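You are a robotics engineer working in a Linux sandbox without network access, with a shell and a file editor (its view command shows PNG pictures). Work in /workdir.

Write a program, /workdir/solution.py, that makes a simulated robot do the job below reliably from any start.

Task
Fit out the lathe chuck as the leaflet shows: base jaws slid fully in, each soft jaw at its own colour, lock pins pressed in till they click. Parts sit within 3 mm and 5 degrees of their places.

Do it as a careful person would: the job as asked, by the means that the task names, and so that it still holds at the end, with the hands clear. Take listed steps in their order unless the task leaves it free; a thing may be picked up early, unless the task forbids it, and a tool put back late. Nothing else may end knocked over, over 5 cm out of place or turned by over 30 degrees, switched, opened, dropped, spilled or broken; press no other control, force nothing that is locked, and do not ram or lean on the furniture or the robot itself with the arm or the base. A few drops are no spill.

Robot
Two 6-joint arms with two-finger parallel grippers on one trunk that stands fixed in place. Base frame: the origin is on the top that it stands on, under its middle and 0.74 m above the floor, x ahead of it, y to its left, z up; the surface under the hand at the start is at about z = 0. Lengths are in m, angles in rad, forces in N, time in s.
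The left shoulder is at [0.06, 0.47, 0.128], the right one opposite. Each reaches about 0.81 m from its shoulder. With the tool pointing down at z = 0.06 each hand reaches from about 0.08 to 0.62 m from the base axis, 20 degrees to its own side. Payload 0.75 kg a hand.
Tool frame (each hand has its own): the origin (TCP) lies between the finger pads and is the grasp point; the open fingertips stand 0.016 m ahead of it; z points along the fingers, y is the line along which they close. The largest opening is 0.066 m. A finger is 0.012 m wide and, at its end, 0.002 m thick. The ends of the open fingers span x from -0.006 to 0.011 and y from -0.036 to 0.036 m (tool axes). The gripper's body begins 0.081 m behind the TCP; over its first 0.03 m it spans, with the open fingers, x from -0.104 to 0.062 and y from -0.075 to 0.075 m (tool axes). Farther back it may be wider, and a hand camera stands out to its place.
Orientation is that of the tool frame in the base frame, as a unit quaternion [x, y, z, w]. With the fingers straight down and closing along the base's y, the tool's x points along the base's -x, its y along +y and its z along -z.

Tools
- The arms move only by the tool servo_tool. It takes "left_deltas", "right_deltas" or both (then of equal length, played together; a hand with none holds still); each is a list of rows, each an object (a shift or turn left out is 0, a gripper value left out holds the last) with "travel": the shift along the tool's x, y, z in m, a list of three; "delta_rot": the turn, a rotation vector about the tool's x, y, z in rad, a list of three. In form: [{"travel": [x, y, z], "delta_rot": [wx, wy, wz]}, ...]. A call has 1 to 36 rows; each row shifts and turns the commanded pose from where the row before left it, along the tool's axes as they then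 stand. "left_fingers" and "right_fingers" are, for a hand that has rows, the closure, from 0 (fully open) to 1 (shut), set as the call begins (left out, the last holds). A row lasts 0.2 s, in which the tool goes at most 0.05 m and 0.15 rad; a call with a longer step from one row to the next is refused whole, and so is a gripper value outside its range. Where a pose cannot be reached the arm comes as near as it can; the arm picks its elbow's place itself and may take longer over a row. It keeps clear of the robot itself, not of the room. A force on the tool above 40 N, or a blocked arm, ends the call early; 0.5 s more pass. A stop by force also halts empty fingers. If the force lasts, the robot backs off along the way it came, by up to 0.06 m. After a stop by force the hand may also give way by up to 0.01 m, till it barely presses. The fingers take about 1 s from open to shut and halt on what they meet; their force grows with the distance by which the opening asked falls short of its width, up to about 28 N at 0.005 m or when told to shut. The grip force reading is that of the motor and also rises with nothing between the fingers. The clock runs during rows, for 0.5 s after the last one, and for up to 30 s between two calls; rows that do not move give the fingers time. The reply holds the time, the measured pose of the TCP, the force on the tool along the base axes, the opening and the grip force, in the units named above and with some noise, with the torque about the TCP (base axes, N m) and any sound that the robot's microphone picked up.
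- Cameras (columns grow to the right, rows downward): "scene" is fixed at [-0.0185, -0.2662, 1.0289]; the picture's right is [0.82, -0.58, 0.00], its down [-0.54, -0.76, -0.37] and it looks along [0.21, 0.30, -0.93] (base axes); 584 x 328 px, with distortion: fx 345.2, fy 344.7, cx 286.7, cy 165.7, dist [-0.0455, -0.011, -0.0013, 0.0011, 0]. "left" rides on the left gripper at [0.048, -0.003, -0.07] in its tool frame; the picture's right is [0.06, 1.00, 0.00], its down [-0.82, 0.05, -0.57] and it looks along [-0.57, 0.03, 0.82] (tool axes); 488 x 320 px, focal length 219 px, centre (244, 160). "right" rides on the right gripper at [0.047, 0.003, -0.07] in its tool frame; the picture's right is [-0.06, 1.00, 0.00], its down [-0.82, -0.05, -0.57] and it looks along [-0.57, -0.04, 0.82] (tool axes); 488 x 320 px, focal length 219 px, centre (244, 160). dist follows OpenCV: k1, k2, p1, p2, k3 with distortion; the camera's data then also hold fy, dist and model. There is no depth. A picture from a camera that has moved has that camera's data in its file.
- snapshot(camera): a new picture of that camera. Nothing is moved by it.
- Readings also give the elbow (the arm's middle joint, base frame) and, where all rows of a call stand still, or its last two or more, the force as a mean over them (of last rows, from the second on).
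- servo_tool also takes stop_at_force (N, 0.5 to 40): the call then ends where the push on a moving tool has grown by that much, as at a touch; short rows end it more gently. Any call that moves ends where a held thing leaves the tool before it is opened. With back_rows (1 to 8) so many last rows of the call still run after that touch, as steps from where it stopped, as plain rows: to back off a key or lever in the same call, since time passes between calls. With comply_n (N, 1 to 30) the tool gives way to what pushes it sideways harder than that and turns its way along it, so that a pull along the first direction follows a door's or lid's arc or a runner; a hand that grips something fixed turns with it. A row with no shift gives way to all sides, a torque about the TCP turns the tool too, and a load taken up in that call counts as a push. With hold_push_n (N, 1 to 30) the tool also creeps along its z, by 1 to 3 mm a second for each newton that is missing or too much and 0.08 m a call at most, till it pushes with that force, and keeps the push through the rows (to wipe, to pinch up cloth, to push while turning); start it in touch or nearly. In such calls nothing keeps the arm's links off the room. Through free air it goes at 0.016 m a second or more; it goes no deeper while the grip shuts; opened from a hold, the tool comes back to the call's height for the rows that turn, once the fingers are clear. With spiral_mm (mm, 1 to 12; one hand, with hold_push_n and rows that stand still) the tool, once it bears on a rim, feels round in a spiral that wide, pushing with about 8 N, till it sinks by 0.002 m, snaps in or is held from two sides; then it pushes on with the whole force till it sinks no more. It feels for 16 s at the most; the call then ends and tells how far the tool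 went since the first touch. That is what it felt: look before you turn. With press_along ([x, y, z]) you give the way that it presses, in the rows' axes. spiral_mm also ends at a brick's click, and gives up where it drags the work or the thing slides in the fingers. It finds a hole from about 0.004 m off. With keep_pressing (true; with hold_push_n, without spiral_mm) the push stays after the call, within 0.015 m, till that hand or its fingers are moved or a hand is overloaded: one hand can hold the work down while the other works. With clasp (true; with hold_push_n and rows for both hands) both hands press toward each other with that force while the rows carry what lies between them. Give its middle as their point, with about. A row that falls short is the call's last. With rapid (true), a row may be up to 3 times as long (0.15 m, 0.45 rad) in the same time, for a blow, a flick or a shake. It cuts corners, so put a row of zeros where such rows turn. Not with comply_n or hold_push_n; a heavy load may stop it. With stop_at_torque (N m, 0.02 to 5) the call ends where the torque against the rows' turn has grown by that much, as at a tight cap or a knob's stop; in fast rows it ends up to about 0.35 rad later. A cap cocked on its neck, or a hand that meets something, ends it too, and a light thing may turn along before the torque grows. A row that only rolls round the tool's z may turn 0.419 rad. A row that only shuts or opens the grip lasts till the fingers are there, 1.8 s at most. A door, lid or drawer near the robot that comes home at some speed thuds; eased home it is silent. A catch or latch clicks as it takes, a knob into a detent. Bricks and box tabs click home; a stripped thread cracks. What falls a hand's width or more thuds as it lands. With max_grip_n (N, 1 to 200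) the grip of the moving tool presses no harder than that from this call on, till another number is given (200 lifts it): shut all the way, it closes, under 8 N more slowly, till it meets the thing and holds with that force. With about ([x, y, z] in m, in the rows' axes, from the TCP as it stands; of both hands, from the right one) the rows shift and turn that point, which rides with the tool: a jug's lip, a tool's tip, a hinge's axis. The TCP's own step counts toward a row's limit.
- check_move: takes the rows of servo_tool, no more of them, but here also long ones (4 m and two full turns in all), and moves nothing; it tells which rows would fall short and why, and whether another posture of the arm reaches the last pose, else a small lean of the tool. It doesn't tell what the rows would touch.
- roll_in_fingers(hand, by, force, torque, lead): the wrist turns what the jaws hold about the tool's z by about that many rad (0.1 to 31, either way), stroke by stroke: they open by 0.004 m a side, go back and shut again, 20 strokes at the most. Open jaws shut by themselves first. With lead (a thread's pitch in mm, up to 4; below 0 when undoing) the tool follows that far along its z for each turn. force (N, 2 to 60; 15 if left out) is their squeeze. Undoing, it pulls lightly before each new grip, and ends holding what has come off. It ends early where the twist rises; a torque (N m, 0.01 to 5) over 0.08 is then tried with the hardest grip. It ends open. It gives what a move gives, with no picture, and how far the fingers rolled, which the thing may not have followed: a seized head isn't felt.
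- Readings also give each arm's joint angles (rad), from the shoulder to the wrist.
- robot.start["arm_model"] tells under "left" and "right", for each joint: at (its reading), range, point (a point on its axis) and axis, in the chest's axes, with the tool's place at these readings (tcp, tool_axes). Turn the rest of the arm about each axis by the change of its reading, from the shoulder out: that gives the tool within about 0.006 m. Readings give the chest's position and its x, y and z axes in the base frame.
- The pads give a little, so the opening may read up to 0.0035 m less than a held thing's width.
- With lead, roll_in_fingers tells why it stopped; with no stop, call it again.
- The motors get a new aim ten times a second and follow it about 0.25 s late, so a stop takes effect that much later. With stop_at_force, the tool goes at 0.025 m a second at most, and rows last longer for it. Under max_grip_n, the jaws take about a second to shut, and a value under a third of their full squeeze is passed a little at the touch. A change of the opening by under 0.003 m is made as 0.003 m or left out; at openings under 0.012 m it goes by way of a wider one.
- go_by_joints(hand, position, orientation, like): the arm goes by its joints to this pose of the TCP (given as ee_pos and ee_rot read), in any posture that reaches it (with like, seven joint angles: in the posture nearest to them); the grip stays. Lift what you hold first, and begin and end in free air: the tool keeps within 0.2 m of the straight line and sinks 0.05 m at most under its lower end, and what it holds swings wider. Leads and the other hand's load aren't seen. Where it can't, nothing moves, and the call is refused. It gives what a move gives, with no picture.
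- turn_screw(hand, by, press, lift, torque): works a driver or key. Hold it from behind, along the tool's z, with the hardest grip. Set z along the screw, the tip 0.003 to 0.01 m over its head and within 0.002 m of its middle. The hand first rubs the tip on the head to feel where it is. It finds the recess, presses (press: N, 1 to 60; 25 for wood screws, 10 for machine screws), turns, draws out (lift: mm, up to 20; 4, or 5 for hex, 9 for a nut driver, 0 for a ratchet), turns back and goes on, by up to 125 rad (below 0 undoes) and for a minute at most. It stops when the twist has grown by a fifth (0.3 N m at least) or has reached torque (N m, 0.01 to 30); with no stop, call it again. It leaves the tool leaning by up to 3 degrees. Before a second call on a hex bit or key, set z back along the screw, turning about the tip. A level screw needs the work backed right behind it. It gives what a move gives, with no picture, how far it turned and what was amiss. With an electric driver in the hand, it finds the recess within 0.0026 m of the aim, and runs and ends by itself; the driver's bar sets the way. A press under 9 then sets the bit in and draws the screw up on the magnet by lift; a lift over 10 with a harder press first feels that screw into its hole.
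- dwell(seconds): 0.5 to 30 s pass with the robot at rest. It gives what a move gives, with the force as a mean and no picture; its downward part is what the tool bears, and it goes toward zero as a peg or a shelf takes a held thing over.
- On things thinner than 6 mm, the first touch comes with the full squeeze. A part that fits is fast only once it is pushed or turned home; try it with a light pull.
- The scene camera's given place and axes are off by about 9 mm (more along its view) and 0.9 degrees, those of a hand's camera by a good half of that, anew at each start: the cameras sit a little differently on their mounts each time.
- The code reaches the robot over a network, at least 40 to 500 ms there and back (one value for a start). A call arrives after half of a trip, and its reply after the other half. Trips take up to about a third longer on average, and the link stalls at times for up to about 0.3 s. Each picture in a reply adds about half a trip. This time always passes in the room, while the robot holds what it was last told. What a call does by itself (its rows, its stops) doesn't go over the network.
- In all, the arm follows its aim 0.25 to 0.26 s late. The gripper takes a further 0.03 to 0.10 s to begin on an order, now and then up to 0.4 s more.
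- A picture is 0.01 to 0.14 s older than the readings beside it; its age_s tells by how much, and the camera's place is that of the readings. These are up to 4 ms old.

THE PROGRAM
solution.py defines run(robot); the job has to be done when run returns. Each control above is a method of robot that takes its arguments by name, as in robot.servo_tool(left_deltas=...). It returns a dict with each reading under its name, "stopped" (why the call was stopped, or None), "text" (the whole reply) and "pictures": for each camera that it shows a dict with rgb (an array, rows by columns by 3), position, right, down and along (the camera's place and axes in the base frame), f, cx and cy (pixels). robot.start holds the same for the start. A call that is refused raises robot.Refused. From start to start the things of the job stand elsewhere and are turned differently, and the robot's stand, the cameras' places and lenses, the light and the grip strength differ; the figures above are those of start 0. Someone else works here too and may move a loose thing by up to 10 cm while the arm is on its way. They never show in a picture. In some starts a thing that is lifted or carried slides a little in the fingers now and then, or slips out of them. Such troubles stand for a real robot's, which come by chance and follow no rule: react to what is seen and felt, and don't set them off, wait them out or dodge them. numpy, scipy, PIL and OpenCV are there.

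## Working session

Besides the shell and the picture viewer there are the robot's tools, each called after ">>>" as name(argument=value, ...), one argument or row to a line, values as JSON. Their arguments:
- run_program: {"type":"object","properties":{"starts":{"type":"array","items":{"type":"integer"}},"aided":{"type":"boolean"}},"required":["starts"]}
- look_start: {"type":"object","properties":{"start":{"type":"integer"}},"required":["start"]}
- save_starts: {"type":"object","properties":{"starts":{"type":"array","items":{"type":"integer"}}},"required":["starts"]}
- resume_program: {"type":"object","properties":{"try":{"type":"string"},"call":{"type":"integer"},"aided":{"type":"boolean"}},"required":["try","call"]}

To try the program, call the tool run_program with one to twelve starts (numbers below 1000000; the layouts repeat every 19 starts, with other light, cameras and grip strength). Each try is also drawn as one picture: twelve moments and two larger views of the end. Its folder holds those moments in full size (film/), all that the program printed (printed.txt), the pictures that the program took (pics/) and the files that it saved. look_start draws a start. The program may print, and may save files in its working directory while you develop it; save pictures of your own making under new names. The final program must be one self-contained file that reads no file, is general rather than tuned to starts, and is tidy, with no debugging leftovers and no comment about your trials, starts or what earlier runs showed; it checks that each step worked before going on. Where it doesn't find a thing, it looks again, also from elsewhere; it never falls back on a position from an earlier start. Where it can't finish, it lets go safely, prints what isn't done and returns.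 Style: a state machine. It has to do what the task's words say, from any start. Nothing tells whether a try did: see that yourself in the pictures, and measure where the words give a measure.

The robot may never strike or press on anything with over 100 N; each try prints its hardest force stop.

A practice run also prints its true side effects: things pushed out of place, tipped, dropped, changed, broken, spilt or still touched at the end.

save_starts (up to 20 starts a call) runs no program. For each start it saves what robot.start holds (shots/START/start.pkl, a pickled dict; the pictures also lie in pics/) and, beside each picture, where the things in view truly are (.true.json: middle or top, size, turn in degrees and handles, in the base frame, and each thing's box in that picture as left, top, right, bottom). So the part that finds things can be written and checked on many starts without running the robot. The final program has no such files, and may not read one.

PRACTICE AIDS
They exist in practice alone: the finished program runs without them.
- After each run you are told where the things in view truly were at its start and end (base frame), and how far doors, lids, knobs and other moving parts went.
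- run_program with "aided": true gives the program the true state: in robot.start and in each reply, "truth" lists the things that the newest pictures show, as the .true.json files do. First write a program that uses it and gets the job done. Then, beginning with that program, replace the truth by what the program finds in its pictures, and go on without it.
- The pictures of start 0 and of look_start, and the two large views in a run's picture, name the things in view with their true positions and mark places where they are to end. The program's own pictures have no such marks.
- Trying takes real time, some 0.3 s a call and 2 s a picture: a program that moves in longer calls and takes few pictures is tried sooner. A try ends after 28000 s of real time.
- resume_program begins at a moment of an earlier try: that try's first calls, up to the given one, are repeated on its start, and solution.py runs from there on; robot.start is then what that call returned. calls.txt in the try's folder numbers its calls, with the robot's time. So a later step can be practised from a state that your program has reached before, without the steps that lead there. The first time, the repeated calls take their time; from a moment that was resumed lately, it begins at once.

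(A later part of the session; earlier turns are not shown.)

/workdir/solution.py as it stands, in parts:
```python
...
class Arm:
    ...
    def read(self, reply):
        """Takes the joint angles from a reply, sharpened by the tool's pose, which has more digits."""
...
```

View /workdir/view/end024.png

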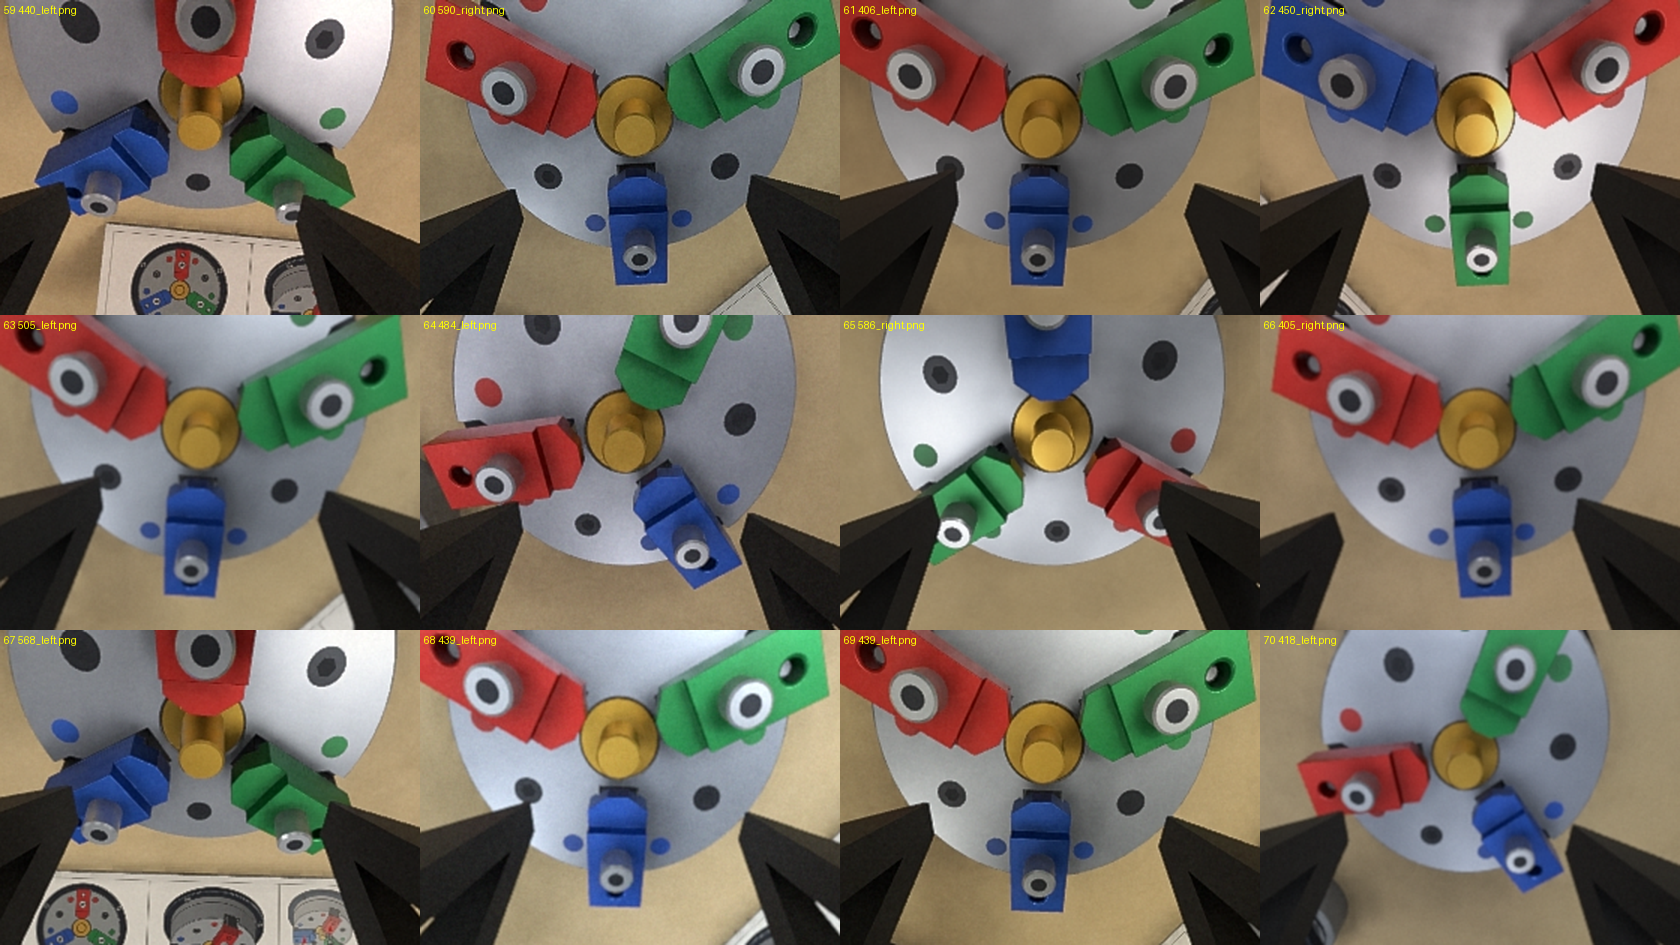

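>>> run_program(
  starts=[1071,1072,1073,1074,1075,1076,1077,1078,1079,1080,1081,1082],
)

```text
start 1071: the program ran to its end; ended at 980 s after 456 calls; force stops 0; side effects: none; picture: runs/025_start1071/film.png
truly, at the start (base frame, m): brass work stop middle [0.103, 0.32, 0.022], turned 37.0 degrees; base jaw middle [0.058, 0.134, 0.02], turned 37.0 degrees; red soft jaw middle [0.196, -0.19, 0.012], turned 15.0 degrees; base jaw middle [0.193, 0.264, 0.02], turned 141.0 degrees; blue soft jaw middle [0.319, -0.096, 0.012], turned 96.0 degrees; base jaw middle [0.288, 0.268, 0.02], turned 31.0 degrees; green soft jaw middle [0.169, -0.09, 0.012], turned 173.0 degrees; lock pin middle [0.17, -0.311, 0.007], turned 25.0 degrees; lock pin middle [0.206, -0.347, 0.007], turned 111.0 degrees; lock pin middle [0.33, -0.254, 0.007], turned -92.0 degrees; safety goggles middle [0.57, -0.45, 0.037], turned -102.0 degrees; leaflet middle [0.543, 0.059, 0.133], turned -107.0 degrees; black pin stand middle [0.205, -0.255, 0.02], turned -90.0 degrees
truly, at the end (base frame, m): brass work stop middle [0.195, 0.05, 0.076], turned 139.0 degrees; base jaw middle [0.222, 0.003, 0.074], turned -60.0 degrees; red soft jaw middle [0.143, 0.05, 0.092], turned 180.0 degrees; blue soft jaw middle [0.221, 0.005, 0.092], turned -60.0 degrees; base jaw middle [0.141, 0.05, 0.074], turned 180.0 degrees; green soft jaw middle [0.221, 0.095, 0.092], turned 60.0 degrees; lock pin middle [0.143, 0.05, 0.097], turned -46.0 degrees; lock pin middle [0.221, 0.005, 0.097], turned -35.0 degrees; lock pin middle [0.221, 0.095, 0.097], turned -170.0 degrees; black pin stand middle [0.205, -0.255, 0.02], turned -90.0 degrees; safety goggles middle [0.57, -0.45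, 0.037], turned -102.0 degrees; oil can middle [0.57, 0.55, 0.093], turned -70.0 degrees
Setback: the base jaw at red is blocked.
Setback: the red soft jaw is blocked.
Setback: the red soft jaw is blocked.
Setback: the lock pin at green is blocked.
The chuck is fitted out.

start 1072: the program ran to its end; ended at 956 s after 439 calls; force stops 0; side effects: none; picture: runs/025_start1072/film.png
truly, at the start (base frame, m): brass work stop middle [0.203, 0.293, 0.022], turned -64.0 degrees; base jaw middle [0.083, 0.102, 0.02], turned -100.0 degrees; red soft jaw middle [0.209, -0.224, 0.012], turned -156.0 degrees; base jaw middle [0.296, 0.211, 0.02], turned 100.0 degrees; blue soft jaw middle [0.411, -0.191, 0.012], turned -169.0 degrees; base jaw middle [0.397, 0.113, 0.02], turned 124.0 degrees; green soft jaw middle [0.336, -0.18, 0.012], turned -92.0 degrees; lock pin middle [0.226, -0.356, 0.007], turned 112.0 degrees; lock pin middle [0.273, -0.338, 0.007], turned -135.0 degrees; lock pin middle [0.413, -0.337, 0.007], turned 66.0 degrees; black pin stand middle [0.305, -0.305, 0.02], turned -90.0 degrees
truly, at the end (base frame, m): brass work stop middle [0.295, 0.0, 0.076], turned 67.0 degrees; base jaw middle [0.322, -0.047, 0.074], turned -60.0 degrees; red soft jaw middle [0.243, 0.0, 0.092], turned 180.0 degrees; blue soft jaw middle [0.32, -0.045, 0.092], turned -60.0 degrees; base jaw middle [0.322, 0.047, 0.074], turned 60.0 degrees; green soft jaw middle [0.32, 0.045, 0.092], turned 60.0 degrees; lock pin middle [0.321, -0.045, 0.097], turned -58.0 degrees; lock pin middle [0.243, 0.0, 0.097], turned -109.0 degrees; lock pin middle [0.321, 0.045, 0.097], turned -85.0 degrees; black pin stand middle [0.305, -0.305, 0.02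], turned -90.0 degrees; safety goggles middle [0.67, -0.5, 0.037], turned -102.0 degrees
Setback: the lock pin at red is blocked.
The chuck is fitted out.

start 1073: the program ran to its end; ended at 785 s after 355 calls; force stops 0; side effects: none; picture: runs/025_start1073/film.png
truly, at the start (base frame, m): brass work stop middle [0.203, 0.341, 0.022], turned -113.0 degrees; base jaw middle [0.086, 0.076, 0.02], turned -72.0 degrees; red soft jaw middle [0.14, -0.133, 0.012], turned 98.0 degrees; base jaw middle [0.281, 0.144, 0.02], turned 73.0 degrees; blue soft jaw middle [0.248, -0.166, 0.012], turned 169.0 degrees; base jaw middle [0.351, 0.172, 0.02], turned 107.0 degrees; green soft jaw middle [0.022, -0.206, 0.012], turned 169.0 degrees; lock pin middle [0.104, -0.341, 0.007], turned 149.0 degrees; lock pin middle [0.326, -0.255, 0.007], turned -19.0 degrees; black pin stand middle [0.174, -0.317, 0.02], turned -96.0 degrees; leaflet middle [0.58, 0.019, 0.133], turned -72.0 degrees; safety goggles middle [0.62, -0.5, 0.037], turned -102.0 degrees
truly, at the end (base frame, m): brass work stop middle [0.245, 0.0, 0.076], turned -17.0 degrees; base jaw middle [0.272, 0.048, 0.074], turned 60.0 degrees; red soft jaw middle [0.193, 0.0, 0.092], turned -180.0 degrees; base jaw middle [0.191, 0.0, 0.074], turned -180.0 degrees; blue soft jaw middle [0.271, -0.045, 0.092], turned -60.0 degrees; base jaw middle [0.272, -0.047, 0.074], turned -60.0 degrees; green soft jaw middle [0.271, 0.046, 0.092], turned 60.0 degrees; lock pin middle [0.271, 0.046, 0.097], turned -41.0 degrees; lock pin middle [0.193, 0.0, 0.097], turned 43.0 degrees; lock pin middle [0.271, -0.045, 0.097], turned -47.0 degrees; black pin stand middle [0.174, -0.317,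 0.02], turned -96.0 degrees; safety goggles middle [0.62, -0.5, 0.037], turned -102.0 degrees; oil can middle [0.62, 0.501, 0.093], turned -70.0 degrees
Setback: the right arm was stopped: stopped in row 11 (right hand): the held thing left the tool; the commanded pose is now the measured one.
The chuck is fitted out.

start 1074: the program ran to its end; ended at 1139 s after 502 calls; force stops 0; side effects: none; picture: runs/025_start1074/film.png
truly, at the start (base frame, m): brass work stop middle [0.115, 0.247, 0.022], turned 168.0 degrees; base jaw middle [0.193, 0.159, 0.02], turned -49.0 degrees; red soft jaw middle [0.34, -0.104, 0.012], turned 83.0 degrees; base jaw middle [0.308, 0.219, 0.02], turned 15.0 degrees; blue soft jaw middle [0.428, -0.039, 0.012], turned 85.0 degrees; base jaw middle [0.319, 0.323, 0.02], turned -85.0 degrees; green soft jaw middle [0.083, -0.071, 0.012], turned 15.0 degrees; lock pin middle [0.158, -0.239, 0.007], turned 32.0 degrees; lock pin middle [0.319, -0.203, 0.007], turned -56.0 degrees; lock pin middle [0.444, -0.246, 0.007], turned -117.0 degrees; black pin stand middle [0.227, -0.264, 0.02], turned -89.0 degrees; leaflet middle [0.62, 0.048, 0.133], turned -88.0 degrees
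truly, at the end (base frame, m): brass work stop middle [0.295, 0.05, 0.076], turned -49.0 degrees; base jaw middle [0.24, 0.05, 0.074], turned -180.0 degrees; red soft jaw middle [0.242, 0.05, 0.092], turned -180.0 degrees; base jaw middle [0.322, 0.003, 0.074], turned -60.0 degrees; blue soft jaw middle [0.321, 0.005, 0.092], turned -60.0 degrees; base jaw middle [0.323, 0.098, 0.074], turned 60.0 degrees; green soft jaw middle [0.322, 0.096, 0.092], turned 60.0 degrees; lock pin middle [0.242, 0.05, 0.097], turned -41.0 degrees; lock pin middle [0.322, 0.096, 0.097], turned -138.0 degrees; lock pin middle [0.321, 0.005, 0.097], turned -50.0 degrees; black pin stand middle [0.227, -0.264, 0.02], turned -89.0 degrees; safety goggles middle [0.67, -0.45, 0.037], turned -102.0 degrees
Setback: the base jaw at red is blocked.
Setback: the blue soft jaw is blocked.
Setback: the blue soft jaw is blocked.
Setback: the blue soft jaw is blocked.
Setback: the blue soft jaw is blocked.
Setback: the blue soft jaw is blocked.
The chuck is fitted out.

start 1075: the program ran to its end; ended at 1192 s after 512 calls; force stops 0; side effects: none; picture: runs/025_start1075/film.png
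truly, at the start (base frame, m): brass work stop middle [0.284, 0.316, 0.022], turned -14.0 degrees; base jaw middle [0.076, 0.281, 0.02], turned 138.0 degrees; red soft jaw middle [0.26, -0.228, 0.012], turned -124.0 degrees; base jaw middle [0.201, 0.238, 0.02], turned -89.0 degrees; blue soft jaw middle [0.373, -0.124, 0.012], turned -156.0 degrees; base jaw middle [0.444, 0.099, 0.02], turned 39.0 degrees; green soft jaw middle [0.131, -0.107, 0.012], turned -11.0 degrees; lock pin middle [0.206, -0.259, 0.007], turned 7.0 degrees; lock pin middle [0.299, -0.341, 0.007], turned -123.0 degrees; lock pin middle [0.428, -0.215, 0.007], turned -92.0 degrees; black pin stand middle [0.26, -0.3, 0.02], turned -96.0 degrees; leaflet middle [0.606, -0.069, 0.133], turned -85.0 degrees; safety goggles middle [0.67, -0.45, 0.037], turned -102.0 degrees
truly, at the end (base frame, m): brass work stop middle [0.295, 0.05, 0.076], turned 165.0 degrees; red soft jaw middle [0.243, 0.051, 0.092], turned -180.0 degrees; base jaw middle [0.241, 0.05, 0.074], turned -180.0 degrees; blue soft jaw middle [0.321, 0.006, 0.092], turned -60.0 degrees; base jaw middle [0.322, 0.097, 0.074], turned 60.0 degrees; green soft jaw middle [0.32, 0.095, 0.092], turned 60.0 degrees; lock pin middle [0.321, 0.005, 0.097], turned -94.0 degrees; lock pin middle [0.243, 0.051, 0.097], turned -153.0 degrees; lock pin middle [0.321, 0.095, 0.097], turned 46.0 degrees; black pin stand middle [0.26, -0.3, 0.02], turned -96.0 degrees; safety goggles middle [0.67, -0.45, 0.037], turned -102.0 degrees
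Setback: the left arm was stopped: stopped in row 5 (left hand): the held thing left the tool; the commanded pose is now the measured one.
Setback: the base jaw at red is blocked.
Setback: the right arm was stopped: stopped in row 11 (right hand): the held thing left the tool; the commanded pose is now the measured one.
The chuck is fitted out.

start 1076: the program ran to its end; ended at 884 s after 420 calls; force stops 0; side effects: none; picture: runs/025_start1076/film.png
truly, at the start (base frame, m): brass work stop middle [0.449, 0.348, 0.022], turned -67.0 degrees; base jaw middle [0.115, 0.147, 0.02], turned -48.0 degrees; red soft jaw middle [0.292, -0.176, 0.012], turned -40.0 degrees; base jaw middle [0.24, 0.197, 0.02], turned -64.0 degrees; blue soft jaw middle [0.437, -0.178, 0.012], turned -53.0 degrees; base jaw middle [0.432, 0.115, 0.02], turned -38.0 degrees; green soft jaw middle [0.098, -0.139, 0.012], turned 170.0 degrees; lock pin middle [0.201, -0.286, 0.007], turned -130.0 degrees; lock pin middle [0.341, -0.31, 0.007], turned -76.0 degrees; lock pin middle [0.4, -0.283, 0.007], turned 134.0 degrees; black pin stand middle [0.305, -0.255, 0.02], turned -90.0 degrees; leaflet middle [0.605, 0.021, 0.133], turned -84.0 degrees; safety goggles middle [0.67, -0.45, 0.037], turned -102.0 degrees
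truly, at the end (base frame, m): brass work stop middle [0.295, 0.05, 0.076], turned 118.0 degrees; red soft jaw middle [0.243, 0.051, 0.092], turned -180.0 degrees; base jaw middle [0.241, 0.05, 0.074], turned -180.0 degrees; blue soft jaw middle [0.321, 0.005, 0.092], turned -60.0 degrees; base jaw middle [0.322, 0.003, 0.074], turned -60.0 degrees; green soft jaw middle [0.32, 0.095, 0.092], turned 60.0 degrees; lock pin middle [0.243, 0.051, 0.097], turned -148.0 degrees; lock pin middle [0.321, 0.095, 0.097], turned -86.0 degrees; lock pin middle [0.321, 0.005, 0.097], turned -50.0 degrees; black pin stand middle [0.306, -0.253, 0.02], turned -91.0 degrees; safety goggles middle [0.67, -0.45, 0.037], turned -102.0 degrees
Setback: the lock pin at green is blocked.
The chuck is fitted out.

start 1077: the program ran to its end; ended at 797 s after 396 calls; force stops 0; side effects: none; picture: runs/025_start1077/film.png
truly, at the start (base frame, m): brass work stop middle [0.342, 0.354, 0.022], turned 26.0 degrees; base jaw middle [0.033, 0.266, 0.02], turned 47.0 degrees; red soft jaw middle [0.064, 0.083, 0.012], turned -93.0 degrees; base jaw middle [0.155, 0.335, 0.02], turned -62.0 degrees; blue soft jaw middle [0.331, 0.048, 0.012], turned 21.0 degrees; base jaw middle [0.322, 0.243, 0.02], turned 114.0 degrees; green soft jaw middle [0.065, -0.074, 0.012], turned 166.0 degrees; lock pin middle [0.143, -0.193, 0.007], turned 91.0 degrees; lock pin middle [0.253, -0.112, 0.007], turned -133.0 degrees; lock pin middle [0.331, -0.105, 0.007], turned 28.0 degrees; safety goggles middle [0.57, -0.35, 0.037], turned -102.0 degrees; leaflet middle [0.535, 0.133, 0.133], turned -97.0 degrees; black pin stand middle [0.221, -0.202, 0.02], turned -94.0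 degrees; oil can middle [0.57, 0.65, 0.093], turned -70.0 degrees
truly, at the end (base frame, m): brass work stop middle [0.195, 0.15, 0.076], turned 94.0 degrees; red soft jaw middle [0.143, 0.15, 0.092], turned -180.0 degrees; base jaw middle [0.141, 0.15, 0.074], turned 180.0 degrees; blue soft jaw middle [0.221, 0.105, 0.092], turned -60.0 degrees; base jaw middle [0.222, 0.103, 0.074], turned -60.0 degrees; green soft jaw middle [0.221, 0.195, 0.092], turned 60.0 degrees; lock pin middle [0.221, 0.105, 0.097], turned -130.0 degrees; lock pin middle [0.221, 0.195, 0.097], turned -96.0 degrees; lock pin middle [0.143, 0.15, 0.097], turned -75.0 degrees; safety goggles middle [0.57, -0.35, 0.037], turned -102.0 degrees; black pin stand middle [0.222, -0.2, 0.02], turned -96.0 degrees; oil can middle [0.57, 0.65, 0.093], turned -70.0 degrees
Setback: the lock pin at red is blocked.
Setback: the lock pin at red is blocked.
Setback: the lock pin at red is blocked.
The chuck is fitted out.

start 1078: the program ran to its end; ended at 914 s after 432 calls; force stops 0; side effects: none; picture: runs/025_start1078/film.png
truly, at the start (base frame, m): brass work stop middle [0.049, 0.252, 0.022], turned 88.0 degrees; base jaw middle [0.132, 0.151, 0.02], turned -156.0 degrees; red soft jaw middle [0.333, -0.118, 0.012], turned -55.0 degrees; base jaw middle [0.337, 0.263, 0.02], turned 16.0 degrees; blue soft jaw middle [0.419, -0.059, 0.012], turned -80.0 degrees; base jaw middle [0.436, 0.088, 0.02], turned 90.0 degrees; green soft jaw middle [0.195, -0.145, 0.012], turned -115.0 degrees; lock pin middle [0.272, -0.337, 0.007], turned -125.0 degrees; lock pin middle [0.358, -0.187, 0.007], turned 67.0 degrees; lock pin middle [0.451, -0.266, 0.007],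 turned -4.0 degrees; black pin stand middle [0.338, -0.243, 0.02], turned -81.0 degrees; leaflet middle [0.62, 0.134, 0.133], turned -94.0 degrees
truly, at the end (base frame, m): brass work stop middle [0.295, 0.05, 0.076], turned -118.0 degrees; base jaw middle [0.241, 0.05, 0.074], turned 180.0 degrees; red soft jaw middle [0.243, 0.05, 0.092], turned 180.0 degrees; base jaw middle [0.322, 0.003, 0.074], turned -60.0 degrees; blue soft jaw middle [0.321, 0.005, 0.092], turned -60.0 degrees; green soft jaw middle [0.32, 0.095, 0.092], turned 60.0 degrees; lock pin middle [0.321, 0.095, 0.097], turned -31.0 degrees; lock pin middle [0.243, 0.05, 0.097], turned 140.0 degrees; lock pin middle [0.321, 0.005, 0.097], turned -163.0 degrees; black pin stand middle [0.338, -0.243, 0.02], turned -81.0 degrees; safety goggles middle [0.67, -0.45, 0.037], turned -102.0 degrees
Setback: the right arm was stopped: stopped in row 6 (right hand): the held thing left the tool; the commanded pose is now the measured one.
The chuck is fitted out.

start 1079: the program ran to its end; ended at 865 s after 385 calls; force stops 0; side effects: none; picture: runs/025_start1079/film.png
truly, at the start (base frame, m): brass work stop middle [0.156, 0.234, 0.022], turned 177.0 degrees; base jaw middle [0.103, 0.003, 0.02], turned 25.0 degrees; red soft jaw middle [0.237, -0.19, 0.012], turned 46.0 degrees; base jaw middle [0.276, 0.138, 0.02], turned -116.0 degrees; blue soft jaw middle [0.338, -0.193, 0.012], turned -138.0 degrees; base jaw middle [0.37, 0.232, 0.02], turned -97.0 degrees; green soft jaw middle [0.12, -0.192, 0.012], turned 30.0 degrees; lock pin middle [0.258, -0.407, 0.007], turned 119.0 degrees; lock pin middle [0.3, -0.281, 0.007], turned 151.0 degrees; lock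 pin middle [0.461, -0.375, 0.007], turned -126.0 degrees; black pin stand middle [0.4, -0.324, 0.02], turned -122.0 degrees; leaflet middle [0.601, 0.029, 0.133], turned -104.0 degrees; safety goggles middle [0.67, -0.55, 0.037], turned -102.0 degrees
truly, at the end (base frame, m): brass work stop middle [0.295, -0.05, 0.076], turned 26.0 degrees; base jaw middle [0.241, -0.05, 0.074], turned -180.0 degrees; red soft jaw middle [0.243, -0.05, 0.092], turned 180.0 degrees; base jaw middle [0.322, -0.003, 0.074], turned 60.0 degrees; blue soft jaw middle [0.321, -0.095, 0.092], turned -60.0 degrees; base jaw middle [0.322, -0.097, 0.074], turned -60.0 degrees; green soft jaw middle [0.321, -0.005, 0.092], turned 60.0 degrees; lock pin middle [0.321, -0.095, 0.097], turned -62.0 degrees; lock pin middle [0.243, -0.05, 0.097], turned -34.0 degrees; lock pin middle [0.321, -0.005, 0.097], turned -43.0 degrees; black pin stand middle [0.399, -0.324, 0.02], turned -126.0 degrees; safety goggles middle [0.67, -0.55, 0.037], turned -102.0 degrees
Setback: the base jaw is not where it was.
The chuck is fitted out.

start 1080: the program ran to its end; ended at 1049 s after 412 calls; force stops 0; side effects: none; picture: runs/025_start1080/film.png
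truly, at the start (base frame, m): brass work stop middle [0.452, 0.232, 0.022], turned 79.0 degrees; base jaw middle [0.176, 0.31, 0.02], turned -165.0 degrees; red soft jaw middle [0.439, -0.061, 0.012], turned -165.0 degrees; base jaw middle [0.344, 0.163, 0.02], turned 46.0 degrees; blue soft jaw middle [0.368, -0.157, 0.012], turned 19.0 degrees; base jaw middle [0.317, 0.314, 0.02], turned 107.0 degrees; green soft jaw middle [0.172, -0.073, 0.012], turned 100.0 degrees; lock pin middle [0.178, -0.299, 0.007], turned 101.0 degrees; lock pin middle [0.312, -0.25, 0.007], turned 67.0 degrees; lock pin middle [0.349, -0.356, 0.032], turned -96.0 degrees; leaflet middle [0.623, 0.079, 0.133], turned -82.0 degrees; black pin stand middle [0.304, -0.351, 0.02], turned -96.0 degrees
truly, at the end (base frame, m): brass work stop middle [0.295, 0.0, 0.076], turned 10.0 degrees; base jaw middle [0.322, -0.047, 0.074], turned -60.0 degrees; red soft jaw middle [0.242, 0.001, 0.092], turned -180.0 degrees; base jaw middle [0.241, 0.0, 0.074], turned 180.0 degrees; blue soft jaw middle [0.321, -0.045, 0.092], turned -60.0 degrees; base jaw middle [0.322, 0.047, 0.074], turned 60.0 degrees; green soft jaw middle [0.32, 0.045, 0.092], turned 60.0 degrees; lock pin middle [0.321, -0.045, 0.097], turned -49.0 degrees; lock pin middle [0.243, 0.0, 0.097], turned 13.0 degrees; lock pin middle [0.321, 0.045, 0.097], turned 60.0 degrees; black pin stand middle [0.303, -0.351, 0.02], turned -96.0 degrees; safety goggles middle [0.67, -0.5, 0.037], turned -102.0 degrees
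Setback: the left arm was stopped: stopped in row 7 (left hand): the held thing left the tool; the commanded pose is now the measured one.
Setback: the right arm was stopped: stopped in row 4 (right hand): the held thing left the tool; the commanded pose is now the measured one.
The chuck is fitted out.

start 1081: the program ran to its end; ended at 1006 s after 412 calls; force stops 0; side effects: none; picture: runs/025_start1081/film.png
truly, at the start (base frame, m): brass work stop middle [0.283, 0.338, 0.022], turned 102.0 degrees; base jaw middle [0.122, 0.168, 0.02], turned 12.0 degrees; red soft jaw middle [0.321, -0.128, 0.012], turned -78.0 degrees; blue soft jaw middle [0.378, -0.056, 0.012], turned 9.0 degrees; base jaw middle [0.446, 0.156, 0.02], turned -43.0 degrees; green soft jaw middle [0.139, -0.048, 0.012], turned -9.0 degrees; lock pin middle [0.281, -0.281, 0.007], turned -77.0 degrees; lock pin middle [0.202, -0.175, 0.007], turned -121.0 degrees; lock pin middle [0.416, -0.125, 0.007], turned 33.0 degrees; black pin stand middle [0.163, -0.209, 0.02], turned -105.0 degrees; leaflet middle [0.622, 0.076, 0.133], turned -88.0 degrees
truly, at the end (base frame, m): brass work stop middle [0.295, 0.1, 0.076], turned 15.0 degrees; base jaw middle [0.322, 0.053, 0.074], turned -60.0 degrees; red soft jaw middle [0.243, 0.1, 0.092], turned 180.0 degrees; base jaw middle [0.241, 0.1, 0.074], turned -180.0 degrees; blue soft jaw middle [0.321, 0.055, 0.092], turned -60.0 degrees; base jaw middle [0.322, 0.147, 0.074], turned 60.0 degrees; green soft jaw middle [0.321, 0.145, 0.092], turned 60.0 degrees; lock pin middle [0.243, 0.1, 0.097], turned -180.0 degrees; lock pin middle [0.321, 0.145, 0.097], turned -115.0 degrees; lock pin middle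 [0.321, 0.055, 0.097], turned -64.0 degrees; black pin stand middle [0.163, -0.209, 0.02], turned -105.0 degrees; safety goggles middle [0.67, -0.4, 0.037], turned -102.0 degrees
Setback: the right arm was stopped: stopped in row 10 (right hand): the held thing left the tool; the commanded pose is now the measured one.
Setback: the right arm was stopped: stopped in row 6 (right hand): the held thing left the tool; the commanded pose is now the measured one.
The chuck is fitted out.

start 1082: the program ran to its end; ended at 892 s after 410 calls; force stops 0; side effects: none; picture: runs/025_start1082/film.png
truly, at the start (base frame, m): brass work stop middle [0.224, 0.272, 0.022], turned -4.0 degrees; base jaw middle [0.198, 0.196, 0.02], turned -177.0 degrees; red soft jaw middle [0.233, -0.128, 0.012], turned -96.0 degrees; base jaw middle [0.311, 0.266, 0.02], turned -77.0 degrees; blue soft jaw middle [0.362, -0.159, 0.012], turned 92.0 degrees; base jaw middle [0.39, 0.196, 0.02], turned -167.0 degrees; green soft jaw middle [0.116, -0.158, 0.012], turned -13.0 degrees; lock pin middle [0.178, -0.285, 0.007], turned 102.0 degrees; lock pin middle [0.312, -0.35, 0.007], turned -125.0 degrees; lock pin middle [0.381, -0.224, 0.007], turned 92.0 degrees; leaflet middle [0.553, -0.047, 0.133], turned -85.0 degrees; black pin stand middle [0.254, -0.263, 0.02], turned -82.0 degrees; safety goggles middle [0.62, -0.45, 0.037], turned -102.0 degrees
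truly, at the end (base frame, m): brass work stop middle [0.245, 0.05, 0.076], turned -24.0 degrees; base jaw middle [0.191, 0.05, 0.074], turned -180.0 degrees; red soft jaw middle [0.193, 0.05, 0.092], turned 180.0 degrees; blue soft jaw middle [0.271, 0.005, 0.092], turned -60.0 degrees; base jaw middle [0.272, 0.003, 0.074], turned -60.0 degrees; green soft jaw middle [0.27, 0.095, 0.092], turned 60.0 degrees; lock pin middle [0.193, 0.05, 0.097], turned -146.0 degrees; lock pin middle [0.271, 0.005, 0.097], turned -73.0 degrees; lock pin middle [0.271, 0.095, 0.097], turned -86.0 degrees; black pin stand middle [0.254, -0.263, 0.02], turned -82.0 degrees; safety goggles middle [0.62, -0.45, 0.037], turned -102.0 degrees; oil can middle [0.62, 0.551, 0.093], turned -70.0 degrees
Setback: the lock pin at blue is blocked.
The chuck is fitted out.
```

```bash
cd /workdir && python3 - <<'E'
import glob,os
from PIL import Image,ImageDraw
ims=[]
for s in range(1071,1083):
    fs=sorted(glob.glob(f'runs/025_start{s}/pics/*.png'),key=lambda f:int(os.path.basename(f).split('_')[0]))
    im=Image.open(fs[-1]).convert('RGB').crop((104,0,384,210)).resize((420,315),Image.LANCZOS)
    ImageDraw.Draw(im).text((4,4),f'{s} {os.path.basename(fs[-1])}',fill=(255,255,0)); ims.append(im)
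W=Image.new('RGB',(420*4,315*3))
for i,im in enumerate(ims): W.paste(im,(420*(i%4),315*(i//4)))
W.save('view/end025.png')
fs=glob.glob('runs/02[45]_start*/printed.txt'); print(len(fs))
for k in ('left the tool','is blocked','not where it was','not clicked','fitted out','Not done'):
    c=[open(f).read().count(k) for f in fs]; print(k,sum(c),'in',sum(x>0 for x in c))
E
cmp solution.py runs/025_start1082/solution.py && echo same; grep -n -E "^import|^from|open\(|pickle" solution.py
```

```text
24
left the tool 18 in 9
is blocked 26 in 14
not where it was 4 in 3
not clicked 0 in 0
fitted out 24 in 24
Not done 0 in 0
same
2:import collections
3:import copy
4:import functools
5:import itertools
7:import cv2
8:import numpy as np
9:from scipy.ndimage import uniform_filter
10:from scipy.optimize import least_squares
11:from scipy.spatial.transform import Rotation
```

View /workdir/view/end025.png

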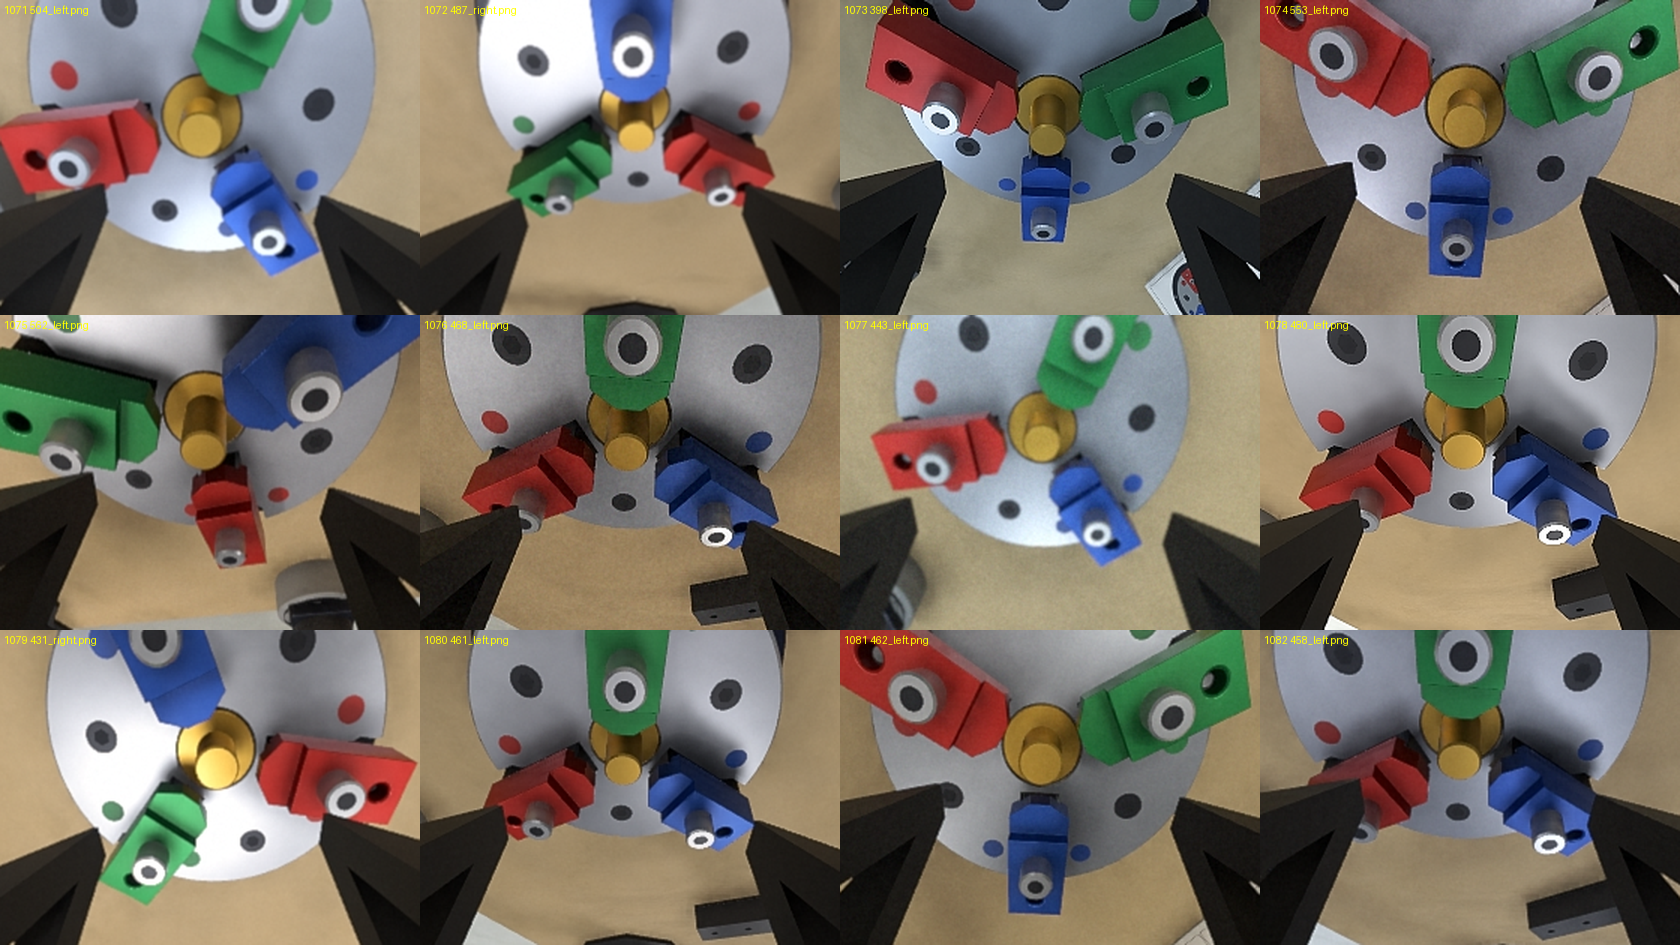

